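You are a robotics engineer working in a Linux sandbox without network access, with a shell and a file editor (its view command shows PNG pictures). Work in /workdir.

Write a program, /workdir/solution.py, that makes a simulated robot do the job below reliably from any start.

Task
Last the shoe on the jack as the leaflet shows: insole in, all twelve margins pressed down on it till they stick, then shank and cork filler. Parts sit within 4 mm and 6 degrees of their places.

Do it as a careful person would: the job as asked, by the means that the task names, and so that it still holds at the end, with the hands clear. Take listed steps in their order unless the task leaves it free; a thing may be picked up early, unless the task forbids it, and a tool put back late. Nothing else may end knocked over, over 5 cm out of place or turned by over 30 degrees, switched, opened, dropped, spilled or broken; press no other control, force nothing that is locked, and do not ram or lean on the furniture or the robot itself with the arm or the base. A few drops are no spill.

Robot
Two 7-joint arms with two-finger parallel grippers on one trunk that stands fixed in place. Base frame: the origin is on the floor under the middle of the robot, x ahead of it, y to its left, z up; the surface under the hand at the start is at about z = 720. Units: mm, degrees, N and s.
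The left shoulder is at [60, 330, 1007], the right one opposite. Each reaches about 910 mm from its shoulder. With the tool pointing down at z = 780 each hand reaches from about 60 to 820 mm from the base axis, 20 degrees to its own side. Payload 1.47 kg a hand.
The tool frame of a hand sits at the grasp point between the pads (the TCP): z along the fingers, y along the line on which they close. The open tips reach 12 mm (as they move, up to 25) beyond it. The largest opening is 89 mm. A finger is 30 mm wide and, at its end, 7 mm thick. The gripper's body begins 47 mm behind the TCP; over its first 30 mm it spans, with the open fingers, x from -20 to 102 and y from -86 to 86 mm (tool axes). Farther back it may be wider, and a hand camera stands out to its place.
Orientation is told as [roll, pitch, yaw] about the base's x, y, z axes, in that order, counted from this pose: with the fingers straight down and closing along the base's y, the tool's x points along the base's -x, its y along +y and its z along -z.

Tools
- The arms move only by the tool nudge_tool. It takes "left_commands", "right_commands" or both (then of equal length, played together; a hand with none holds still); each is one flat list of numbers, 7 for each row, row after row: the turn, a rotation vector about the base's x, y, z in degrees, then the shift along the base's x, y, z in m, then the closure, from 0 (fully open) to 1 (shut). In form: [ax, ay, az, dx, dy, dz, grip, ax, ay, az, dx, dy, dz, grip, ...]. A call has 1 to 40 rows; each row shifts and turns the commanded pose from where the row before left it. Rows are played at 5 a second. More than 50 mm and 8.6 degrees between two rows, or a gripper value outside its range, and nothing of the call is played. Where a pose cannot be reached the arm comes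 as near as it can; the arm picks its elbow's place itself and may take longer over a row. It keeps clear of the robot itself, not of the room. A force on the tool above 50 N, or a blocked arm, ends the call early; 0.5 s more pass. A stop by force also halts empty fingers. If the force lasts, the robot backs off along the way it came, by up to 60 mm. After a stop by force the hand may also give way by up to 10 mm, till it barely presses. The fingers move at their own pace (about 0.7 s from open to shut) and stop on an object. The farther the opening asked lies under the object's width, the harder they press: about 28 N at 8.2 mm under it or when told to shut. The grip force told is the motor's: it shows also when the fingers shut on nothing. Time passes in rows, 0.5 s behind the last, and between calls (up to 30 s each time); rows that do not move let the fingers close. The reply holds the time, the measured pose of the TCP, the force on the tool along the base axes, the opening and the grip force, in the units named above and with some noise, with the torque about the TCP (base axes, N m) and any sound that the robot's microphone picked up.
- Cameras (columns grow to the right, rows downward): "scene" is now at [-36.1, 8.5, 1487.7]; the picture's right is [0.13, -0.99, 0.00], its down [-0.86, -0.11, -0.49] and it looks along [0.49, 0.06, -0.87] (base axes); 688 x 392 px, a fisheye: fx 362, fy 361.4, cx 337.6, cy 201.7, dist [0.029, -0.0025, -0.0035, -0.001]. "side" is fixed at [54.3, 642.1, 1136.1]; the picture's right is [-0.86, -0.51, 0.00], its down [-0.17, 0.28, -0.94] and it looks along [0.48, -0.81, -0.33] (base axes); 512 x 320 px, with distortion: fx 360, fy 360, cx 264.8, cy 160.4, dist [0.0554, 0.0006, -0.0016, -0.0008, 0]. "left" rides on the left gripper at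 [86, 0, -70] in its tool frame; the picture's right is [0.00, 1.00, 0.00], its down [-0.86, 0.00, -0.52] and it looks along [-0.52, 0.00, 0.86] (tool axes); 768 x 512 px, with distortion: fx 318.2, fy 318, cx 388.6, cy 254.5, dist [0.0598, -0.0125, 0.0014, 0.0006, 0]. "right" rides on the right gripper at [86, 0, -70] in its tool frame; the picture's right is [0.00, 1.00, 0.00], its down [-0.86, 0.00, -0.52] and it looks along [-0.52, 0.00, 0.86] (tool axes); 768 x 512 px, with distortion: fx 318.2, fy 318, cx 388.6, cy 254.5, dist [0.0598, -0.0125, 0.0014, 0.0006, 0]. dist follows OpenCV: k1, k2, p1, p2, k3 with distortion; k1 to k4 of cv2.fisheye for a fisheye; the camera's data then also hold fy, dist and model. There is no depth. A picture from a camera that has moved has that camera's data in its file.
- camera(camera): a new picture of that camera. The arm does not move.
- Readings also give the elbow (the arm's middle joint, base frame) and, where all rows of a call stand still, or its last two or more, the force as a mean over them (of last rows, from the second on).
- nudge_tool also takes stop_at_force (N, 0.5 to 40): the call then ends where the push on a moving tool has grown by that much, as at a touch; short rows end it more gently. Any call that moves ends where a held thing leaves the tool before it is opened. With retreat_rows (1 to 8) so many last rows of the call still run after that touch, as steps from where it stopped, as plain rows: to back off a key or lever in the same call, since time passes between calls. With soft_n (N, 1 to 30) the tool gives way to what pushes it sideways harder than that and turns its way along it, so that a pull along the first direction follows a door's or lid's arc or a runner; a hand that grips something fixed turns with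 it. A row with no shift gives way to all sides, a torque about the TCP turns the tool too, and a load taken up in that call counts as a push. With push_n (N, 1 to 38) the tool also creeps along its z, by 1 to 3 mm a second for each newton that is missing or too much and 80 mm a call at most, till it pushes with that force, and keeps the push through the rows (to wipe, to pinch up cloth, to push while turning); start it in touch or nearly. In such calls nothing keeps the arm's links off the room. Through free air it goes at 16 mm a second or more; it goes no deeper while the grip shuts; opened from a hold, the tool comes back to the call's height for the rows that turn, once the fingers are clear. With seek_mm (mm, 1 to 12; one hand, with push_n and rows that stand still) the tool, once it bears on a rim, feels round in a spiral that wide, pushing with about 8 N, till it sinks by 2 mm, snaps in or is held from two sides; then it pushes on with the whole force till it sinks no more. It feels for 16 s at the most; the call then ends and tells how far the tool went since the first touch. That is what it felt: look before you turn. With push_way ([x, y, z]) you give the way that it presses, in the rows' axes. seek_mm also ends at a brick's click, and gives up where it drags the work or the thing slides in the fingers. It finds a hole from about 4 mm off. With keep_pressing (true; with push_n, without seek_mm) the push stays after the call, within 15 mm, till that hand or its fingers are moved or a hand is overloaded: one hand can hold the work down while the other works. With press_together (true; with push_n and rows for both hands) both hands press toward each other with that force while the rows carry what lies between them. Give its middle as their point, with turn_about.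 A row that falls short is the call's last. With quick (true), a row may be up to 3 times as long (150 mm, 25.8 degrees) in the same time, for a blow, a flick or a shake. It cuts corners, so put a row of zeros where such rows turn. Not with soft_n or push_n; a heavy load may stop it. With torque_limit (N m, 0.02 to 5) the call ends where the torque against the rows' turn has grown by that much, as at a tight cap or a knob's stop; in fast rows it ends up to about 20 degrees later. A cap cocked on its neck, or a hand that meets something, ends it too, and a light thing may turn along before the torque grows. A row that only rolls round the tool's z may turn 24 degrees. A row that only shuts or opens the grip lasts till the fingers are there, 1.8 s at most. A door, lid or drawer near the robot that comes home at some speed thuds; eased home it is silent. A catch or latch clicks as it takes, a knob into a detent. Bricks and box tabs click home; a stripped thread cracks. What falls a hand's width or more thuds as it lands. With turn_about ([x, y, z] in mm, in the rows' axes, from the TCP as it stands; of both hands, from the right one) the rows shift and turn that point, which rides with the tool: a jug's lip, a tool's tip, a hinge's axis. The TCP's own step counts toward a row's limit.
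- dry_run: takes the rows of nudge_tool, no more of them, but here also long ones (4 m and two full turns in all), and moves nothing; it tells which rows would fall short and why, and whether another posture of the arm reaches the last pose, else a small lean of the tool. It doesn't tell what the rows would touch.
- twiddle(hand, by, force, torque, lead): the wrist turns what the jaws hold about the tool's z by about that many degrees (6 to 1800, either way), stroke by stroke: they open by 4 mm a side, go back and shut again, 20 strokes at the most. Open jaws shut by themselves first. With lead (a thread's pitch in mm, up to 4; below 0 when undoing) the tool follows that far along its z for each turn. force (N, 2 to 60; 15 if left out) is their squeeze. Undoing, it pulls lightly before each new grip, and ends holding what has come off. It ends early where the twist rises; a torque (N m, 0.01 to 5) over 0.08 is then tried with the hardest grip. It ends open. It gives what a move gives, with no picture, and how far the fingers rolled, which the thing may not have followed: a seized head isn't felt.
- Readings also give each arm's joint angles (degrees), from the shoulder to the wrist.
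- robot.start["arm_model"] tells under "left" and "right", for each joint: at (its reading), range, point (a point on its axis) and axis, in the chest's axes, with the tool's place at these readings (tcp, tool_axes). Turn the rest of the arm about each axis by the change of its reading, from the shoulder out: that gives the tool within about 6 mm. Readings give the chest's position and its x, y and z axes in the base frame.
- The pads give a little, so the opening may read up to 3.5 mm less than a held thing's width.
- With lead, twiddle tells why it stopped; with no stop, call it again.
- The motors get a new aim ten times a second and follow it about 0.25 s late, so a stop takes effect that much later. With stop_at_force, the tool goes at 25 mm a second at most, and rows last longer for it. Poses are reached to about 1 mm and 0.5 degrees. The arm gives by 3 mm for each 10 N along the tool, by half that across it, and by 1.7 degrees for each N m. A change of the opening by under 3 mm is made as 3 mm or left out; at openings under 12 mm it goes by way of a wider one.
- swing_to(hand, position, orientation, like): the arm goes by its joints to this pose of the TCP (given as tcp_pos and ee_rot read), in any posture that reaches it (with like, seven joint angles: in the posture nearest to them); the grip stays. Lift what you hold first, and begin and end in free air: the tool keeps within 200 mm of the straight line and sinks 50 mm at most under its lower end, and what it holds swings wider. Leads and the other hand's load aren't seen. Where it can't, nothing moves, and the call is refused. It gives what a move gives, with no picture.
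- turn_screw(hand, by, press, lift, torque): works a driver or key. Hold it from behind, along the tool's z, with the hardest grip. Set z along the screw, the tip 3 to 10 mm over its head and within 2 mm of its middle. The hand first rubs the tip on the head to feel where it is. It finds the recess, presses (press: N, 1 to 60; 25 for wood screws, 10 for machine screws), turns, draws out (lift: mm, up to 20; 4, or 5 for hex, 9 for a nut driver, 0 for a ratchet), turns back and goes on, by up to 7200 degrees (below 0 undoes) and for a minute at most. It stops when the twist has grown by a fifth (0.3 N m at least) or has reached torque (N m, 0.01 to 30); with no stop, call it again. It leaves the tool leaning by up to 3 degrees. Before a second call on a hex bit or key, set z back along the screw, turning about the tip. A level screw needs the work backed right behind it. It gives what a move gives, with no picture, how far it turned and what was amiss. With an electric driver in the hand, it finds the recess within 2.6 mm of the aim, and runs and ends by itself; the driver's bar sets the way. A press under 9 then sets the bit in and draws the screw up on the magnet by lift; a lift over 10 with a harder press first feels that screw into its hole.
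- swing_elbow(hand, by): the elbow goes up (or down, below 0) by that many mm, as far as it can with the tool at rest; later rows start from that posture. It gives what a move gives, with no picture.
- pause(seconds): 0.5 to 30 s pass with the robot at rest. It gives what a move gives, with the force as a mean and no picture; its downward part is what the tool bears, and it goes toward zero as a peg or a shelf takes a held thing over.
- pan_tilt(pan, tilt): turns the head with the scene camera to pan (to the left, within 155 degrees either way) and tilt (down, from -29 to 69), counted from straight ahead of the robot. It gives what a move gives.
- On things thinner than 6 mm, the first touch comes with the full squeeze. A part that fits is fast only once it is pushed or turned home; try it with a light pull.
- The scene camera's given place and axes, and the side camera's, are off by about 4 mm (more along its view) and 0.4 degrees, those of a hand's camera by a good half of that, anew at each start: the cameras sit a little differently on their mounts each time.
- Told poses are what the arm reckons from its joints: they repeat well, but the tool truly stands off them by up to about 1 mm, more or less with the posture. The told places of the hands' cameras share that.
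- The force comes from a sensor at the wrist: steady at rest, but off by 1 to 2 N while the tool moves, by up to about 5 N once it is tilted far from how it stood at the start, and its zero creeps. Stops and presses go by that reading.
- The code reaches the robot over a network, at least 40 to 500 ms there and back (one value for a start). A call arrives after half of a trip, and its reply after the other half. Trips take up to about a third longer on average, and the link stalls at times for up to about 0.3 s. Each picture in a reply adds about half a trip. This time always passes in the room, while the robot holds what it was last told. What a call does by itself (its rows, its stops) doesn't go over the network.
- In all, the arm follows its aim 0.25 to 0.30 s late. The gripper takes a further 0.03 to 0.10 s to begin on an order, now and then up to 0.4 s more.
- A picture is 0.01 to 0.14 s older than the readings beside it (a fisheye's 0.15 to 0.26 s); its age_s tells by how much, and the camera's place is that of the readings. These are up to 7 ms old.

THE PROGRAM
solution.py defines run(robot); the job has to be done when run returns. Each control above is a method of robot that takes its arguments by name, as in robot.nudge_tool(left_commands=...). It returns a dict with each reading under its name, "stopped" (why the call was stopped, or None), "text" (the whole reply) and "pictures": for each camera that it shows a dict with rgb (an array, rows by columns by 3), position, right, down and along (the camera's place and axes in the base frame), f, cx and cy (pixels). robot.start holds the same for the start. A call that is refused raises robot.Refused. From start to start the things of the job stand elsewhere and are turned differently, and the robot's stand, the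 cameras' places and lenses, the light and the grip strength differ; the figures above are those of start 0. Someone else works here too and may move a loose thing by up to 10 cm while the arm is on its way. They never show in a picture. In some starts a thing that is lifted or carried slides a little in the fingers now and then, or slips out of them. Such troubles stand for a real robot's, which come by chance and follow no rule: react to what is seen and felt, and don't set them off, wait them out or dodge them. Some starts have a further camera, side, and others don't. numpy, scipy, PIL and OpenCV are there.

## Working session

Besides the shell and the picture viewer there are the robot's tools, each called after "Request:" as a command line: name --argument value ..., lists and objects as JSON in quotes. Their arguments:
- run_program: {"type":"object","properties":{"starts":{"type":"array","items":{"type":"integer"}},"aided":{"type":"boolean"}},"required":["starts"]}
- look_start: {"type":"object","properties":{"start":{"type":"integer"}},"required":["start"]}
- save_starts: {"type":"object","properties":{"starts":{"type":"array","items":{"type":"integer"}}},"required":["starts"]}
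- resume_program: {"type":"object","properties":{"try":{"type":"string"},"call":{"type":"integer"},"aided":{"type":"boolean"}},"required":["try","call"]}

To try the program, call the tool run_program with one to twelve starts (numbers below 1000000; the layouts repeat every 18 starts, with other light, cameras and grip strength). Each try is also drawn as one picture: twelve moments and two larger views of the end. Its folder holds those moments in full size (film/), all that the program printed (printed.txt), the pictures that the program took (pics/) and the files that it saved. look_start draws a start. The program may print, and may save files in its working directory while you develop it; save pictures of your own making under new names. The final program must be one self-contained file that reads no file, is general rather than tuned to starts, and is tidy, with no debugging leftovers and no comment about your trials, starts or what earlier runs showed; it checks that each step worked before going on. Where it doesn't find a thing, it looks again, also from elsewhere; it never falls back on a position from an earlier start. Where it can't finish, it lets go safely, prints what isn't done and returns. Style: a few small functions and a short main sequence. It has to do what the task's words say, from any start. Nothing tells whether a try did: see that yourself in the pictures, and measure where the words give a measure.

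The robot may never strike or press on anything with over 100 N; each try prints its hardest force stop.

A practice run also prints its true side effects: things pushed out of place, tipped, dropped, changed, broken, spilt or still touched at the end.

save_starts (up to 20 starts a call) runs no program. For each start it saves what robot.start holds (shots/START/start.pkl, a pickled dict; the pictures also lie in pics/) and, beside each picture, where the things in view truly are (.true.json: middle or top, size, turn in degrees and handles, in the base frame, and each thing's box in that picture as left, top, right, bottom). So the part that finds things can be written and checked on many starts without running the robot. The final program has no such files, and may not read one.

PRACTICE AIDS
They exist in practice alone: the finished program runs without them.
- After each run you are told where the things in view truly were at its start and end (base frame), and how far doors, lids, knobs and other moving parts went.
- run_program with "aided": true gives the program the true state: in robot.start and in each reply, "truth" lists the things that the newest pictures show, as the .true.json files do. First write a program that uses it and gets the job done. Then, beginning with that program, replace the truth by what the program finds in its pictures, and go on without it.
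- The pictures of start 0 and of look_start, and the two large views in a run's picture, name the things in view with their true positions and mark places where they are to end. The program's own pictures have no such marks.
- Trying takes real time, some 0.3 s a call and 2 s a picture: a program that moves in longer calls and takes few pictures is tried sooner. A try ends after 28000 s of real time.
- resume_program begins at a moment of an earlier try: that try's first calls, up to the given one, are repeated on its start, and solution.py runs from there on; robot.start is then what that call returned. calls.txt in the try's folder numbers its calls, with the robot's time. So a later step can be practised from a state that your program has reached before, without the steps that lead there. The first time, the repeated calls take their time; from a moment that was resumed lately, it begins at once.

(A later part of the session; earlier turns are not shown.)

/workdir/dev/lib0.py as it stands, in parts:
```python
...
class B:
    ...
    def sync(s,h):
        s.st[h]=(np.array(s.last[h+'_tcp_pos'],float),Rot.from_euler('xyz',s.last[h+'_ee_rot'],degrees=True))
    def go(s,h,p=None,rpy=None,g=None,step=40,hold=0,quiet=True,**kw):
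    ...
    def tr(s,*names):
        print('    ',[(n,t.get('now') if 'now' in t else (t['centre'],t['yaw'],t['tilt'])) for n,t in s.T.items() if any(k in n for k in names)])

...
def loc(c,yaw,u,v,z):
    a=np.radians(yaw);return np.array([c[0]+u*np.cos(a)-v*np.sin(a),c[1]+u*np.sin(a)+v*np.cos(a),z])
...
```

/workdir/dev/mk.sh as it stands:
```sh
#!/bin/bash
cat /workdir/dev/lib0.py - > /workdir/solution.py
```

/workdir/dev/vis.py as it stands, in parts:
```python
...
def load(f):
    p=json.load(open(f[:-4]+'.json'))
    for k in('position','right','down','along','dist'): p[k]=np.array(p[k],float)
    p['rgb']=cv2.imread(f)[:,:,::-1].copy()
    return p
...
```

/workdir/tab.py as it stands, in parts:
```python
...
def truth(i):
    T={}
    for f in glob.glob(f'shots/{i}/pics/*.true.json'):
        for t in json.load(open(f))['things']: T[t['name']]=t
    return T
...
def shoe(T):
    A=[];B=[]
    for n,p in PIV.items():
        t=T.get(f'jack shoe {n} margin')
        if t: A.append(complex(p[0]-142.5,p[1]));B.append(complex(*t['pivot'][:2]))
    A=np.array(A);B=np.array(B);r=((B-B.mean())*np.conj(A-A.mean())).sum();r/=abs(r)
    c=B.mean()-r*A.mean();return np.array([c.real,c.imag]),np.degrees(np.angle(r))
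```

```bash
mkdir -p /workdir/src; cd /workdir; cat > src/a_head.py <<'EOF'
"""Last a shoe on the jack: insole, twelve margins, shank, cork filler.

Units are mm, degrees and N. A pose is a 4 x 4 matrix in the base frame. A part's
frame lies in its top face, x toward the toe. A hand's frame lies at the TCP and is
parallel to the base frame while the fingers point down and close along y.
"""
from collections import namedtuple

import cv2
import numpy as np
from scipy.ndimage import map_coordinates
from scipy.optimize import least_squares
from scipy.spatial.transform import Rotation

TABLE_TOP, REST_BOARD, REST_BATTENS, LAST_TOP, HINGE = 720, 740, 750, 834, 837

SOLE = np.array([
    (-141, -4), (-138, -15), (-132.5, -22), (-125, -27), (-113.5, -30.5), (-89.5, -32.3),
    (-44.5, -30.6), (-14.5, -32.6), (-2, -34.8), (20.5, -40.1), (42.5, -43), (54.5, -43.4),
    (73.5, -41.2), (87, -38.4), (105.5, -30.9), (128, -19.2), (136, -13.4), (141, -7),
    (141, 13), (136, 21.7), (124.5, 29.2), (109, 36.4), (97.5, 40.2), (85.5, 42.8),
    (72.5, 43.5), (57.5, 43.1), (43, 40.7), (20, 30.6), (5, 25.2), (-13.5, 21.2),
    (-28.5, 21.6), (-50.5, 23.7), (-74, 28), (-92, 29), (-113.5, 28.3), (-123, 26),
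    (-132.5, 20.4), (-138.3, 12.3), (-141, 3)])
CORK_SHAPE = np.array([
    (-48.6, -17.5), (-46.7, -20.9), (-44.2, -22.4), (-29.5, -24), (-17.7, -24.1), (-1, -22.4),
    (9.6, -20.1), (28.6, -12), (45.8, -2.4), (48.5, 0.5), (48.8, 6.3), (46, 10.3), (31.9, 17.3),
    (13.1, 23.4), (0.4, 24.1), (-14.4, 23.7), (-24.2, 22.6), (-45.7, 12.8), (-48.8, 9)])
SHANK_SHAPE = np.array([(-50, -4), (-46, -8), (46, -8), (50, -4),
                        (50, 4), (46, 8), (-46, 8), (-50, 4)], float)

# colour, spread: log red/green, log green/blue and log brightness, counted from the table's.
Part = namedtuple('Part', 'name outline thickness colour spread')
LAST = Part('last', SOLE, 0, (-0.23, 0.22, 0.1), (0.08, 0.2, 0.5))
INSOLE = Part('insole', SOLE, 3.4, (0.012, 0.17, -0.1), (0.035, 0.07, 0.5))
SHANK = Part('shank', SHANK_SHAPE, 4, (0.3, 0.11, -0.5), (0.07, 0.1, 0.4))
CORK = Part('cork filler', CORK_SHAPE, 4, (0.28, 0.42, -0.25), (0.07, 0.12, 0.45))
EOF
cat > src/b_vision.py <<'EOF'


# ---------------------------------------------------------------- geometry

def pose(x=0., y=0., z=0., yaw=0., pitch=0., roll=0.):
    matrix = np.eye(4)
    matrix[:3, :3] = Rotation.from_euler('xyz', [roll, pitch, yaw], degrees=True).as_matrix()
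    matrix[:3, 3] = x, y, z
    return matrix


def apply(frame, points):
    return np.asarray(points, float) @ frame[:3, :3].T + frame[:3, 3]


def heading(frame):
    return np.degrees(np.arctan2(frame[1, 0], frame[0, 0]))


def tilt(frame):
    return np.degrees(np.arccos(min(frame[2, 2], 1)))


def rim(outline, count=120):
    """Evenly spaced points on an anticlockwise outline, and their outward normals."""
    ring = np.vstack([outline, outline[:1]])
    run = np.r_[0, np.cumsum(np.linalg.norm(np.diff(ring, axis=0), axis=1))]
    at = np.linspace(0, run[-1], count, endpoint=False)
    points = np.column_stack([np.interp(at, run, ring[:, 0]), np.interp(at, run, ring[:, 1]), 0 * at])
    normals = np.cross(np.roll(points, -1, 0) - np.roll(points, 1, 0), [0, 0, 1])
    return points, normals / np.linalg.norm(normals, axis=1, keepdims=True)


# ---------------------------------------------------------------- vision

class View:
    """A picture with its camera; mount corrects the camera's told place."""

    def __init__(self, picture, mount=np.eye(4)):
        self.picture = picture
        self.frame = np.eye(4)
        self.frame[:3] = np.column_stack([picture[k] for k in ('right', 'down', 'along', 'position')])
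        self.frame = self.frame @ mount
        self.rgb = cv2.GaussianBlur(np.asarray(picture['rgb'], np.float32), (0, 0), 0.8)
        log = np.log(self.rgb + 10)
        self.colours = np.dstack([log[..., 0] - log[..., 1], log[..., 1] - log[..., 2], log[..., 1]])

    def project(self, points):
        p, k = self.picture, self.picture['dist']
        local = (points - self.frame[:3, 3]) @ self.frame[:3, :3]
        x, y = (local[..., i] / np.maximum(local[..., 2], 1e-3) for i in (0, 1))
        r2 = x * x + y * y + 1e-12
        if p['model'] == 'fisheye':
            angle = np.arctan(np.sqrt(r2))
            scale = angle * np.polyval([*k[3::-1], 1], angle ** 2) / np.sqrt(r2)
            x, y = x * scale, y * scale
        else:
            r2 = np.minimum(r2, 3)
            scale = 1 + r2 * (k[0] + r2 * (k[1] + r2 * k[4]))
            x, y = (x * scale + 2 * k[2] * x * y + k[3] * (r2 + 2 * x * x),
                    y * scale + 2 * k[3] * x * y + k[2] * (r2 + 2 * y * y))
        return np.stack([p['cx'] + p['f'] * x, p['cy'] + p['fy'] * y], -1)

    def table_colour(self):
        """The commonest colour among the light, wood-like pixels."""
        pixels = self.colours[::3, ::3].reshape(-1, 3)
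        colour = np.array([0.105, 0.2, 5.05])
        for width in (0.09, 0.06, 0.04, 0.04):
            near = (abs(pixels - colour) < [0.7 * width, width, 0.6]).all(1)
            if near.any():
                colour = np.median(pixels[near], 0)
        return colour

    def likeness(self, colour, spread):
        return np.exp(-0.5 * (((self.colours - colour) / spread) ** 2).sum(2)).astype(np.float32)


def sample(image, pixels):
    pixels = np.clip(pixels, -9, 2000).astype(np.float32)
    return cv2.remap(image, pixels[..., 0], pixels[..., 1], cv2.INTER_LINEAR)


def search(view, likeness, part, centre, height, radius, cell=2.):
    """The level pose within radius of centre whose outline best holds the part's colour."""
    half = int((abs(part.outline).max() + 12) / cell)
    steps = np.arange(-half - int(radius / cell), half + int(radius / cell) + 1) * cell
    x, y = np.meshgrid(centre[0] + steps, centre[1] + steps)
    top_view = sample(likeness, view.project(np.dstack([x, y, np.full_like(x, height)])))
    best = (-1, None)
    for yaw in range(0, 360, 4):
        corners = part.outline @ pose(yaw=yaw)[:2, :2].T / cell + half
        inside = np.zeros((2 * half + 1,) * 2, np.uint8)
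        cv2.fillPoly(inside, [np.int32(corners * 16)], 1, shift=4)
        around = cv2.dilate(inside, np.ones((3, 3), np.uint8), iterations=int(9 / cell)) - inside
        template = np.float32(inside / inside.sum() - around / around.sum())
        _, score, _, (i, j) = cv2.minMaxLoc(cv2.matchTemplate(top_view, template, cv2.TM_CCORR))
        if score > best[0]:
            best = (score, pose(x[j + half, i + half], y[j + half, i + half], height, yaw))
    return best
EOF
cat > dev/t_search.py <<'EOF'
import sys,time;sys.path.insert(0,'dev');sys.path.insert(0,'.')
from vis import load;from tab import truth,shoe
exec(open('src/a_head.py').read()+open('src/b_vision.py').read())
NAME={'insole':'riveted insole board','shank':'wooden shank','cork filler':'cork filler'}
cams=sys.argv[1].split(',')
for cam in cams:
  R={}
  for i in range(int(sys.argv[2]),int(sys.argv[3])):
    T=truth(i);c,yaw=shoe(T)
    v=View(load(f'shots/{i}/pics/000_{cam}.png'));tb=v.table_colour()
    for part,z in((LAST,834),(INSOLE,753.5),(SHANK,754),(CORK,754)):
        tc,ty=(c,yaw) if part is LAST else (T[NAME[part.name]]['centre'][:2],T[NAME[part.name]]['yaw'])
        like=v.likeness(tb+part.colour,part.spread)
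        s,P=search(v,like,part,(500,0) if part is LAST else c,z,400 if part is LAST else 330,3. if part.outline is SOLE else 2.)
        e=np.linalg.norm(P[:2,3]-tc);m=180 if part is SHANK else 360;dy=(heading(P)-ty+m/2)%m-m/2
        R.setdefault(part.name,[]).append((i,round(s,2),round(e),round(dy)))
  for k,r in R.items():
    ok=[a for a in r if a[2]<20 and abs(a[3])<12]
    print(cam,k,len(ok),'score',np.percentile([a[1] for a in ok],[0,20,50,100]),'maxerr',max(a[2] for a in ok),'bad',[a for a in r if a not in ok])
EOF
time python3 dev/t_search.py scene 0 38
```

```text
scene last 38 score [0.45  0.55  0.655 0.81 ] maxerr 19 bad []
scene insole 36 score [0.71 0.75 0.77 0.82] maxerr 14 bad [(12, 0.63, 9, -178), (30, 0.6, 23, -178)]
scene shank 38 score [0.18  0.418 0.52  0.64 ] maxerr 17 bad []
scene cork filler 38 score [0.62 0.7  0.73 0.76] maxerr 18 bad []
real	0m43.089s
user	0m42.121s
sys	0m1.212s
```

```bash
cd /workdir; python3 -c "
import pickle,numpy as np
E=pickle.load(open('dev/fing.pkl','rb'))[:6]*[-1,1,-1]
E[0,0]+= (E[0,1]-E[0,0])/15
print(np.round(E.reshape(-1,6),2).tolist())"
cat >> src/a_head.py <<'EOF'

# The straight edges of the open right-side finger against what lies behind it, in the hand's frame.
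FINGER_EDGES = np.array([
    (13.96, -44.35, 22.29, 13.98, -44.35, -8.35), (9.29, -44.35, -10.84, -10.81, -44.35, -10.9),
    (-15, -47.2, -11.27, -15, -51.27, -11.24), (-15, -52.26, -8.75, -15, -52.27, 4.58),
    (-14, -53.91, 6.95, -14, -54.02, 26.57), (-17, -52.55, 29.46, -17, -55.13, 30.04)]).reshape(-1, 2, 3)
EOF
cat >> src/b_vision.py <<'EOF'


def fit_edges(view, likeness, edges, spread, reaches):
    """Fit a model to the picture's edges; returns its parameters and the share that fits.

    edges(x) gives the pixels of the model's points and a normal pointing out of it at each.
    The parameters x are expected within spread of zero; reaches are search widths in pixels.
    """
    x = np.zeros(len(spread))
    contrast = view.rgb @ np.float32([[1, 0, 0.1], [-1, 1, 0.1], [0, -1, 0.1]])
    height, width = likeness.shape
    for reach in reaches:
        pixels, normals = edges(x)
        offsets = np.arange(-reach - 3, reach + 3.01, 0.25)
        lines = pixels[:, None] + offsets[:, None] * normals[:, None]
        along = normals[:, None, ::-1] * [1, -1]
        colour, like = (sum(sample(image, lines + k * along) for k in (-1.5, 0, 1.5)) / 3
                        for image in (contrast, likeness))
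        step = np.linalg.norm(colour[:, 16:-8] - colour[:, 8:-16], axis=2)
        leaves = np.clip(like[:, :-24] - like[:, 24:], 0, 1)
        rows = np.arange(len(pixels))
        best = (np.sqrt(step) * np.minimum(leaves, 0.3)).argmax(1)
        found = lines[rows, best + 12]
        visible = ((pixels > 3) & (pixels < [width - 4, height - 4])).all(1)
        weight = visible * np.minimum(leaves[rows, best] / 0.2, 1) * np.minimum(step[rows, best] / 4, 1)

        def misses(x):
            return ((edges(x)[0] - found) * normals).sum(1)

        scale = max(reach / 5, 0.5)
        x = least_squares(lambda x: np.r_[weight * robust(misses(x), scale), x / spread], x,
                          x_scale=spread, max_nfev=15).x
    return x, np.mean((abs(misses(x)) < 1.5) & (weight > 0.4))


def robust(misses, scale):
    """Residuals whose squares give the Cauchy loss."""
    return np.sign(misses) * np.sqrt(np.log1p((misses / scale) ** 2))


def pixel_normals(view, points, tangents):
    pixels = view.project(points)
    along = view.project(points + 0.3 * tangents) - pixels
    along /= np.linalg.norm(along, axis=1, keepdims=True) + 1e-9
    return pixels, along[:, ::-1] * [-1, 1]


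def fit_part(view, likeness, part, guess, spread, reaches=(16, 8, 4, 2)):
    """The part's pose near guess; spread is for its own x, y, z, yaw, pitch and roll."""
    points, normals = rim(part.outline)
    toward_camera = (apply(np.linalg.inv(guess), view.frame[:3, 3]) - points) * normals
    points[toward_camera.sum(1) > 0, 2] -= part.thickness
    tangents = np.cross([0, 0, 1], normals)

    def edges(x):
        frame = guess @ pose(*x)
        return pixel_normals(view, apply(frame, points), tangents @ frame[:3, :3].T)

    x, share = fit_edges(view, likeness, edges, np.array(spread, float), reaches)
    return guess @ pose(*x), share


def fit_mount(picture, hand):
    """How a hand's camera really sits, from the outlines of its open fingers."""
    view = View(picture)
    told = view.frame
    lines = [np.linspace(a, b, int(np.linalg.norm(b - a) / 2) + 2) for a, b in FINGER_EDGES]
    points = np.vstack(lines)
    tangents = np.vstack([np.gradient(line, axis=0) for line in lines])
    points = apply(hand, np.vstack([points, points * [1, -1, 1]]))
    tangents = np.vstack([tangents, tangents * [-1, 1, -1]]) @ hand[:3, :3].T

    def edges(x):
        view.frame = told @ pose(*x)
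        return pixel_normals(view, points, tangents)

    dark = np.clip(1 - view.rgb.mean(2) / 160, 0, 1)
    x, share = fit_edges(view, dark, edges, np.array([2, 2, 2, .25, .25, .25]), (24, 12, 6, 3, 2))
    return pose(*x), share
EOF
cat > dev/tlib.py <<'EOF'
import sys,time,pickle,glob,json;sys.path.insert(0,'dev');sys.path.insert(0,'.')
from vis import load;from tab import truth,shoe
exec(open('src/a_head.py').read()+open('src/b_vision.py').read())
np.set_printoptions(precision=2,suppress=True,linewidth=170)
NAME={'insole':'riveted insole board','shank':'wooden shank','cork filler':'cork filler'}
def par(M): return np.r_[M[:3,3],Rotation.from_matrix(M[:3,:3]).as_euler('xyz',degrees=True)[::-1]]
def handpose(r,h): return pose(*r[h+'_tcp_pos'],*r[h+'_ee_rot'][::-1])
def draw(v,part,P,im=None):
    im=np.ascontiguousarray(v.picture['rgb'][:,:,::-1]) if im is None else im
    for q in v.project(apply(P,rim(part.outline)[0])): cv2.circle(im,(int(q[0]*16),int(q[1]*16)),12,(0,0,255),-1,cv2.LINE_AA,4)
    return im
EOF
cat > dev/t_fit.py <<'EOF'
exec(open('dev/tlib.py').read())
R={};M=[]
for i in range(int(sys.argv[1]),int(sys.argv[2])):
    T=truth(i);c,yaw=shoe(T);st=pickle.load(open(f'shots/{i}/start.pkl','rb'))
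    for h in('left','right'):
        pic=st['pictures'][h];m,sh=fit_mount(pic,handpose(st,h));M.append(np.r_[par(m),sh])
        for cal in(0,1):
          v=View(pic,m if cal else np.eye(4));tb=v.table_colour()
          for part,z in((LAST,834),(INSOLE,753.5),(SHANK,754),(CORK,754)):
            tc,ty=(c,yaw) if part is LAST else (T[NAME[part.name]]['centre'][:2],T[NAME[part.name]]['yaw'])
            G=pose(*tc,z,ty);like=v.likeness(tb+part.colour,part.spread)
            P,s=fit_part(v,like,part,G@pose(2,-2,0,1),(5,5,.01,5,.01,.01))
            if s>.5: R.setdefault((part.name,cal),[]).append(np.r_[par(np.linalg.inv(G)@P)[[0,1,3]],s])
M=np.array(M);print('mount',M.mean(0),M.std(0),M[:,6].min())
for k,r in sorted(R.items()):
    r=np.array(r);print(k,len(r),'mean',r.mean(0),'sd',r.std(0),'max',abs(r).max(0))
EOF
time python3 dev/t_fit.py 0 38
```

```text
[[13.97, -44.35, 22.29, 13.98, -44.35, -8.35], [9.29, -44.35, -10.84, -10.81, -44.35, -10.9], [-15.0, -47.2, -11.27, -15.0, -51.27, -11.24], [-15.0, -52.26, -8.75, -15.0, -52.27, 4.58], [-14.0, -53.91, 6.95, -14.0, -54.02, 26.57], [-17.0, -52.55, 29.46, -17.0, -55.13, 30.04]]
mount [-0.11 -0.41  0.05 -0.01  0.02  0.    0.9 ] [1.05 1.26 2.48 0.14 0.18 0.16 0.08] 0.6909090909090909
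('cork filler', 0) 70 mean [ 0.7   0.02 -0.64  0.91] sd [2.67 2.26 0.74 0.13] max [6.68 4.77 3.02 1.  ]
('cork filler', 1) 70 mean [ 0.1   0.02 -0.64  0.91] sd [1.24 1.16 0.66 0.13] max [3.48 3.63 1.94 1.  ]
('insole', 0) 55 mean [-0.3   0.78 -0.71  0.79] sd [2.35 2.23 0.44 0.13] max [6.78 7.25 2.   0.97]
('insole', 1) 53 mean [-0.81  0.66 -0.69  0.8 ] sd [1.22 1.19 0.43 0.13] max [4.47 5.93 1.96 0.96]
('last', 0) 52 mean [ 0.3   0.33 -0.42  0.69] sd [2.29 2.46 0.3  0.11] max [6.42 5.92 1.02 0.9 ]
('last', 1) 55 mean [-0.54  0.3  -0.45  0.69] sd [1.02 1.38 0.33 0.11] max [2.39 7.82 2.19 0.88]
('shank', 0) 61 mean [-0.01 -0.08 -0.22  0.86] sd [2.65 2.21 0.38 0.14] max [6.31 4.51 1.37 1.  ]
('shank', 1) 61 mean [-0.44 -0.19 -0.21  0.86] sd [1.22 1.11 0.37 0.14] max [4.08 3.13 1.52 1.  ]
real	1m37.812s
user	1m35.720s
sys	0m2.173s
```

```bash
cd /workdir
bash dev/mk.sh <<'EOF'
def run(robot):
    b=B(robot)
    T={t['name']:t for t in robot.start['truth']}
    b.go('right',[330,-350,1060],[0,0,0])
    def drag(h,p,yaw,z,F,d):
        b.go(h,[p[0],p[1],930],[0,0,yaw],1,hold=3)
        b.go(h,[p[0],p[1],z+25+8])
        b.go(h,[p[0],p[1],z+25-6],step=1,stop_at_force=2,quiet=False)
        b.go(h,hold=3,push_n=F,quiet=False);b.sync(h)
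        b.go(h,b.st[h][0]+d,step=3,push_n=F,quiet=False);b.sync(h)
        b.go(h,b.st[h][0]+[0,0,20]);b.go(h,[p[0]-20,p[1],1000],[0,0,0]);b.cam(h);b.tr('insole','rest','shank','cork')
    b.cam('left');b.tr('insole','rest')
    t=T['riveted insole board']
    drag('left',loc(t['centre'],t['yaw'],-20,8,0),t['yaw'],753.5,6,[0,12,0])
    t=b.T['insole rest']
    drag('left',loc(t['centre'],t['yaw'],0,-27,0)*0+loc(b.T['riveted insole board']['centre'],t['yaw'],-20,8,0),t['yaw'],753.5,3,[0,-12,0])
    t=b.T['riveted insole board']
    drag('left',loc(t['centre'],t['yaw'],-20,33,0),t['yaw'],740,6,[0,30,0])
    b.go('left',[330,350,1060],[0,0,0])
    t=T['cork filler'];b.cam('right');b.tr('rest','shank','cork')
    drag('right',loc(t['centre'],t['yaw'],-73,0,0),t['yaw'],740,5,[0,-25,0])
    b.go('right',[900,-300,1000],quiet=False)
    b.go('right',[600,-300,1000],quiet=False)
    b.sync('right');b.go('right',[500,-300,1000],[0,0,80],quiet=False)
    b.go('right',[500,-300,1000],[0,0,0],quiet=False)
EOF
```

```text
(no output)
```

Request:
run_program --starts '[13]' --aided true

```text
start 13: the program ran to its end; ended at 73 s after 40 calls; force stops 0; side effects: none; picture: runs/013_start13/film.png
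truly, at the start (base frame, mm): riveted insole board middle [372.0, 64.0, 754.0], turned -3.0 degrees; wooden shank middle [262.0, -201.0, 752.0], turned -6.0 degrees; cork filler middle [408.0, -217.0, 752.0], turned -6.0 degrees; jack shoe inner toe margin middle [525.0, 14.0, 847.0], turned to 102.0 degrees (shut 0.0, open 102.0); jack shoe inner ball margin middle [462.0, 22.0, 849.0], turned to 102.0 degrees (shut 0.0, open 102.0); jack shoe toe tip margin middle [558.0, -22.0, 846.0], turned to 102.0 degrees (shut 0.0, open 102.0); jack shoe outer toe margin middle [525.0, -58.0, 847.0], turned to 102.0 degrees (shut 0.0, open 102.0); jack shoe outer ball margin middle [464.0, -74.0, 848.0], turned to 102.0 degrees (shut 0.0, open 102.0); jack shoe inner waist margin middle [393.0, 8.0, 848.0], turned to 102.0 degrees (shut 0.0, open 102.0); jack shoe outer waist margin middle [393.0, -65.0, 847.0], turned to 102.0 degrees (shut 0.0, open 102.0); jack shoe inner quarter margin middle [329.0, 9.0, 847.0], turned to 102.0 degrees (shut 0.0, open 102.0); jack shoe outer quarter margin middle [328.0, -61.0, 846.0], turned to 102.0 degrees (shut 0.0, open 102.0); jack shoe inner heel corner margin middle [284.0, 6.0, 847.0], turned to 102.0 degrees (shut 0.0, open 102.0); jack shoe outer heel corner margin middle [284.0, -55.0, 847.0], turned to 102.0 degrees (shut 0.0, open 102.0); jack shoe heel back margin middle [266.0, -25.0, 847.0], turned to 102.0 degrees (shut 0.0, open 102.0); lasting leaflet middle [738.0, 17.0, 853.0], turned -89.0 degrees
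truly, at the end (base frame, mm): riveted insole board middle [374.0, 93.0, 754.0], turned -5.0 degrees; wooden shank middle [263.0, -223.0, 752.0], turned -7.0 degrees; cork filler middle [408.0, -243.0, 752.0], turned -7.0 degrees; jack shoe outer ball margin middle [464.0, -74.0, 848.0], turned to 102.0 degrees (shut 0.0, open 102.0); jack shoe outer toe margin middle [525.0, -58.0, 847.0], turned to 102.0 degrees (shut 0.0, open 102.0); jack shoe outer waist margin middle [393.0, -65.0, 847.0], turned to 102.0 degrees (shut 0.0, open 102.0); filler rest middle [342.0, -233.0, 735.0], turned -7.0 degrees; jack shoe outer quarter margin middle [328.0, -61.0, 846.0], turned to 102.0 degrees (shut 0.0, open 102.0); jack shoe toe tip margin middle [558.0, -22.0, 846.0], turned to 102.0 degrees (shut 0.0, open 102.0); jack shoe outer heel corner margin middle [284.0, -55.0, 847.0], turned to 102.0 degrees (shut 0.0, open 102.0); jack shoe inner toe margin middle [525.0, 14.0, 847.0], turned to 102.0 degrees (shut 0.0, open 102.0); jack shoe inner waist margin middle [393.0, 8.0, 848.0], turned to 102.0 degrees (shut 0.0, open 102.0); jack shoe inner ball margin middle [462.0, 22.0, 849.0], turned to 102.0 degrees (shut 0.0, open 102.0); jack shoe inner quarter margin middle [329.0, 9.0, 847.0], turned to 102.0 degrees (shut 0.0, open 102.0); jack shoe heel back margin middle [266.0, -25.0, 847.0], turned to 102.0 degrees (shut 0.0, open 102.0); jack shoe inner heel corner margin middle [284.0, 6.0, 847.0], turned to 102.0 degrees (shut 0.0, open 102.0)
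truly, parts that move: jack shoe inner toe margin turns from 0 (shut) to 102 (open) degrees: 102 at the start, 102 to 102 on the way, 102 at the end; jack shoe inner ball margin turns from 0 (shut) to 102 (open) degrees: 102 at the start, 102 to 102 on the way, 102 at the end; jack shoe toe tip margin turns from 0 (shut) to 102 (open) degrees: 102 at the start, 102 to 102 on the way, 102 at the end; jack shoe outer toe margin turns from 0 (shut) to 102 (open) degrees: 102 at the start, 102 to 102 on the way, 102 at the end; jack shoe outer ball margin turns from 0 (shut) to 102 (open) degrees: 102 at the start, 102 to 102 on the way, 102 at the end; jack shoe inner waist margin turns from 0 (shut) to 102 (open) degrees: 102 at the start, 102 to 102 on the way, 102 at the end; jack shoe outer waist margin turns from 0 (shut) to 102 (open) degrees: 102 at the start, 102 to 102 on the way, 102 at the end; jack shoe inner quarter margin turns from 0 (shut) to 102 (open) degrees: 102 at the start, 102 to 102 on the way, 102 at the end
ank', ([262.0, -201.0, 752.0], -6.0, 0)), ('cork filler', ([408.0, -217.0, 752.0], -6.0, 0)), ('insole rest', ([372.0, 64.0, 735.0], -3.0, 0))]
 t 22.4 [352.5, 81.9, 777.3] [0.3, 0.2, -3.1] F [0.1, -0.4, 0.2] M [0.03, 0.01, 0.01] w 0.0 22.6 stopped in row 7 (left hand): the force on the tool changed by as much as w 
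 t 24.1 [352.6, 81.8, 777.2] [0.4, 0.1, -3.1] F [-0.7, 0.4, 2.9] M [0.05, 0.01, 0.01] w 0.0 21.9  
 t 25.7 [352.9, 69.6, 777.3] [0.4, 0.1, -3.1] F [-0.1, 1.6, 2.6] M [0.04, 0.0, 0.02] w 0.0 21.7  
     [('riveted insole board', ([375.0, 64.0, 754.0], -2.0, 0)), ('wooden shank', ([262.0, -201.0, 752.0], -6.0, 0)), ('cork filler', ([408.0, -217.0, 752.0], -6.0, 0)), ('insole rest', ([373.0, 64.0, 735.0], -3.0, 0))]
 t 34.6 [356.6, 97.8, 769.5] [0.0, -0.1, -1.5] F [0.1, -0.3, 0.6] M [0.03, 0.0, 0.0] w 0.0 22.3 stopped in row 5 (left hand): the force on the tool changed by as much as w 
 t 36.2 [356.6, 97.6, 769.3] [-0.1, -0.2, -1.5] F [-0.5, 2.0, 7.2] M [-0.02, 0.01, 0.0] w 0.0 22.4  
 t 39.0 [356.3, 128.3, 761.4] [0.0, 0.0, -1.5] F [0.3, -0.4, 0.0] M [0.06, 0.03, 0.01] w 0.0 22.8  
     [('riveted insole board', ([374.0, 93.0, 754.0], -5.0, 0)), ('wooden shank', ([262.0, -201.0, 752.0], -6.0, 0)), ('cork filler', ([408.0, -217.0, 752.0], -6.0, 0)), ('insole rest', ([373.0, 64.0, 735.0], -3.0, 0))]
     [('wooden shank', ([262.0, -201.0, 752.0], -6.0, 0)), ('cork filler', ([408.0, -217.0, 752.0], -6.0, 0)), ('filler rest', ([342.0, -210.0, 735.0], -6.0, 0))]
 t 51.9 [336.1, -209.8, 766.6] [0.1, 0.0, -5.8] F [0.3, 0.3, -0.2] M [-0.03, 0.04, 0.01] w 0.0 22.7 stopped in row 8 (right hand): the force on the tool changed by as much as  
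 t 53.5 [336.1, -209.7, 766.6] [0.1, 0.0, -5.8] F [0.2, 0.2, 0.0] M [-0.01, 0.02, 0.01] w 0.0 23.2  
 t 56.1 [336.2, -234.7, 766.5] [0.1, 0.0, -5.9] F [0.8, -0.6, 3.9] M [0.0, 0.03, 0.01] w 0.0 22.7  
     [('riveted insole board', ([374.0, 93.0, 754.0], -5.0, 0)), ('wooden shank', ([263.0, -223.0, 752.0], -7.0, 0)), ('cork filler', ([408.0, -243.0, 752.0], -7.0, 0)), ('filler rest', ([342.0, -233.0, 735.0], -7.0, 0))]
 t 63.7 [737.4, -275.3, 998.5] [0.1, -0.2, 0.0] F [0.4, 0.0, -0.4] M [0.01, 0.06, 0.0] w 0.0 22.8  
 t 66.6 [437.1, -275.5, 998.1] [0.0, -0.2, 0.0] F [0.3, -0.1, -0.1] M [0.01, 0.04, 0.0] w 0.0 23.0  
 t 69.4 [484.7, -292.8, 999.5] [-0.1, -0.3, 60.1] F [0.0, -0.2, -0.2] M [0.03, -0.01, 0.0] w 0.0 22.5  
 t 72.5 [484.0, -293.7, 999.4] [-0.3, 0.0, -20.3] F [0.2, -0.2, -0.1] M [0.02, 0.01, 0.0] w 0.0 22.2
```

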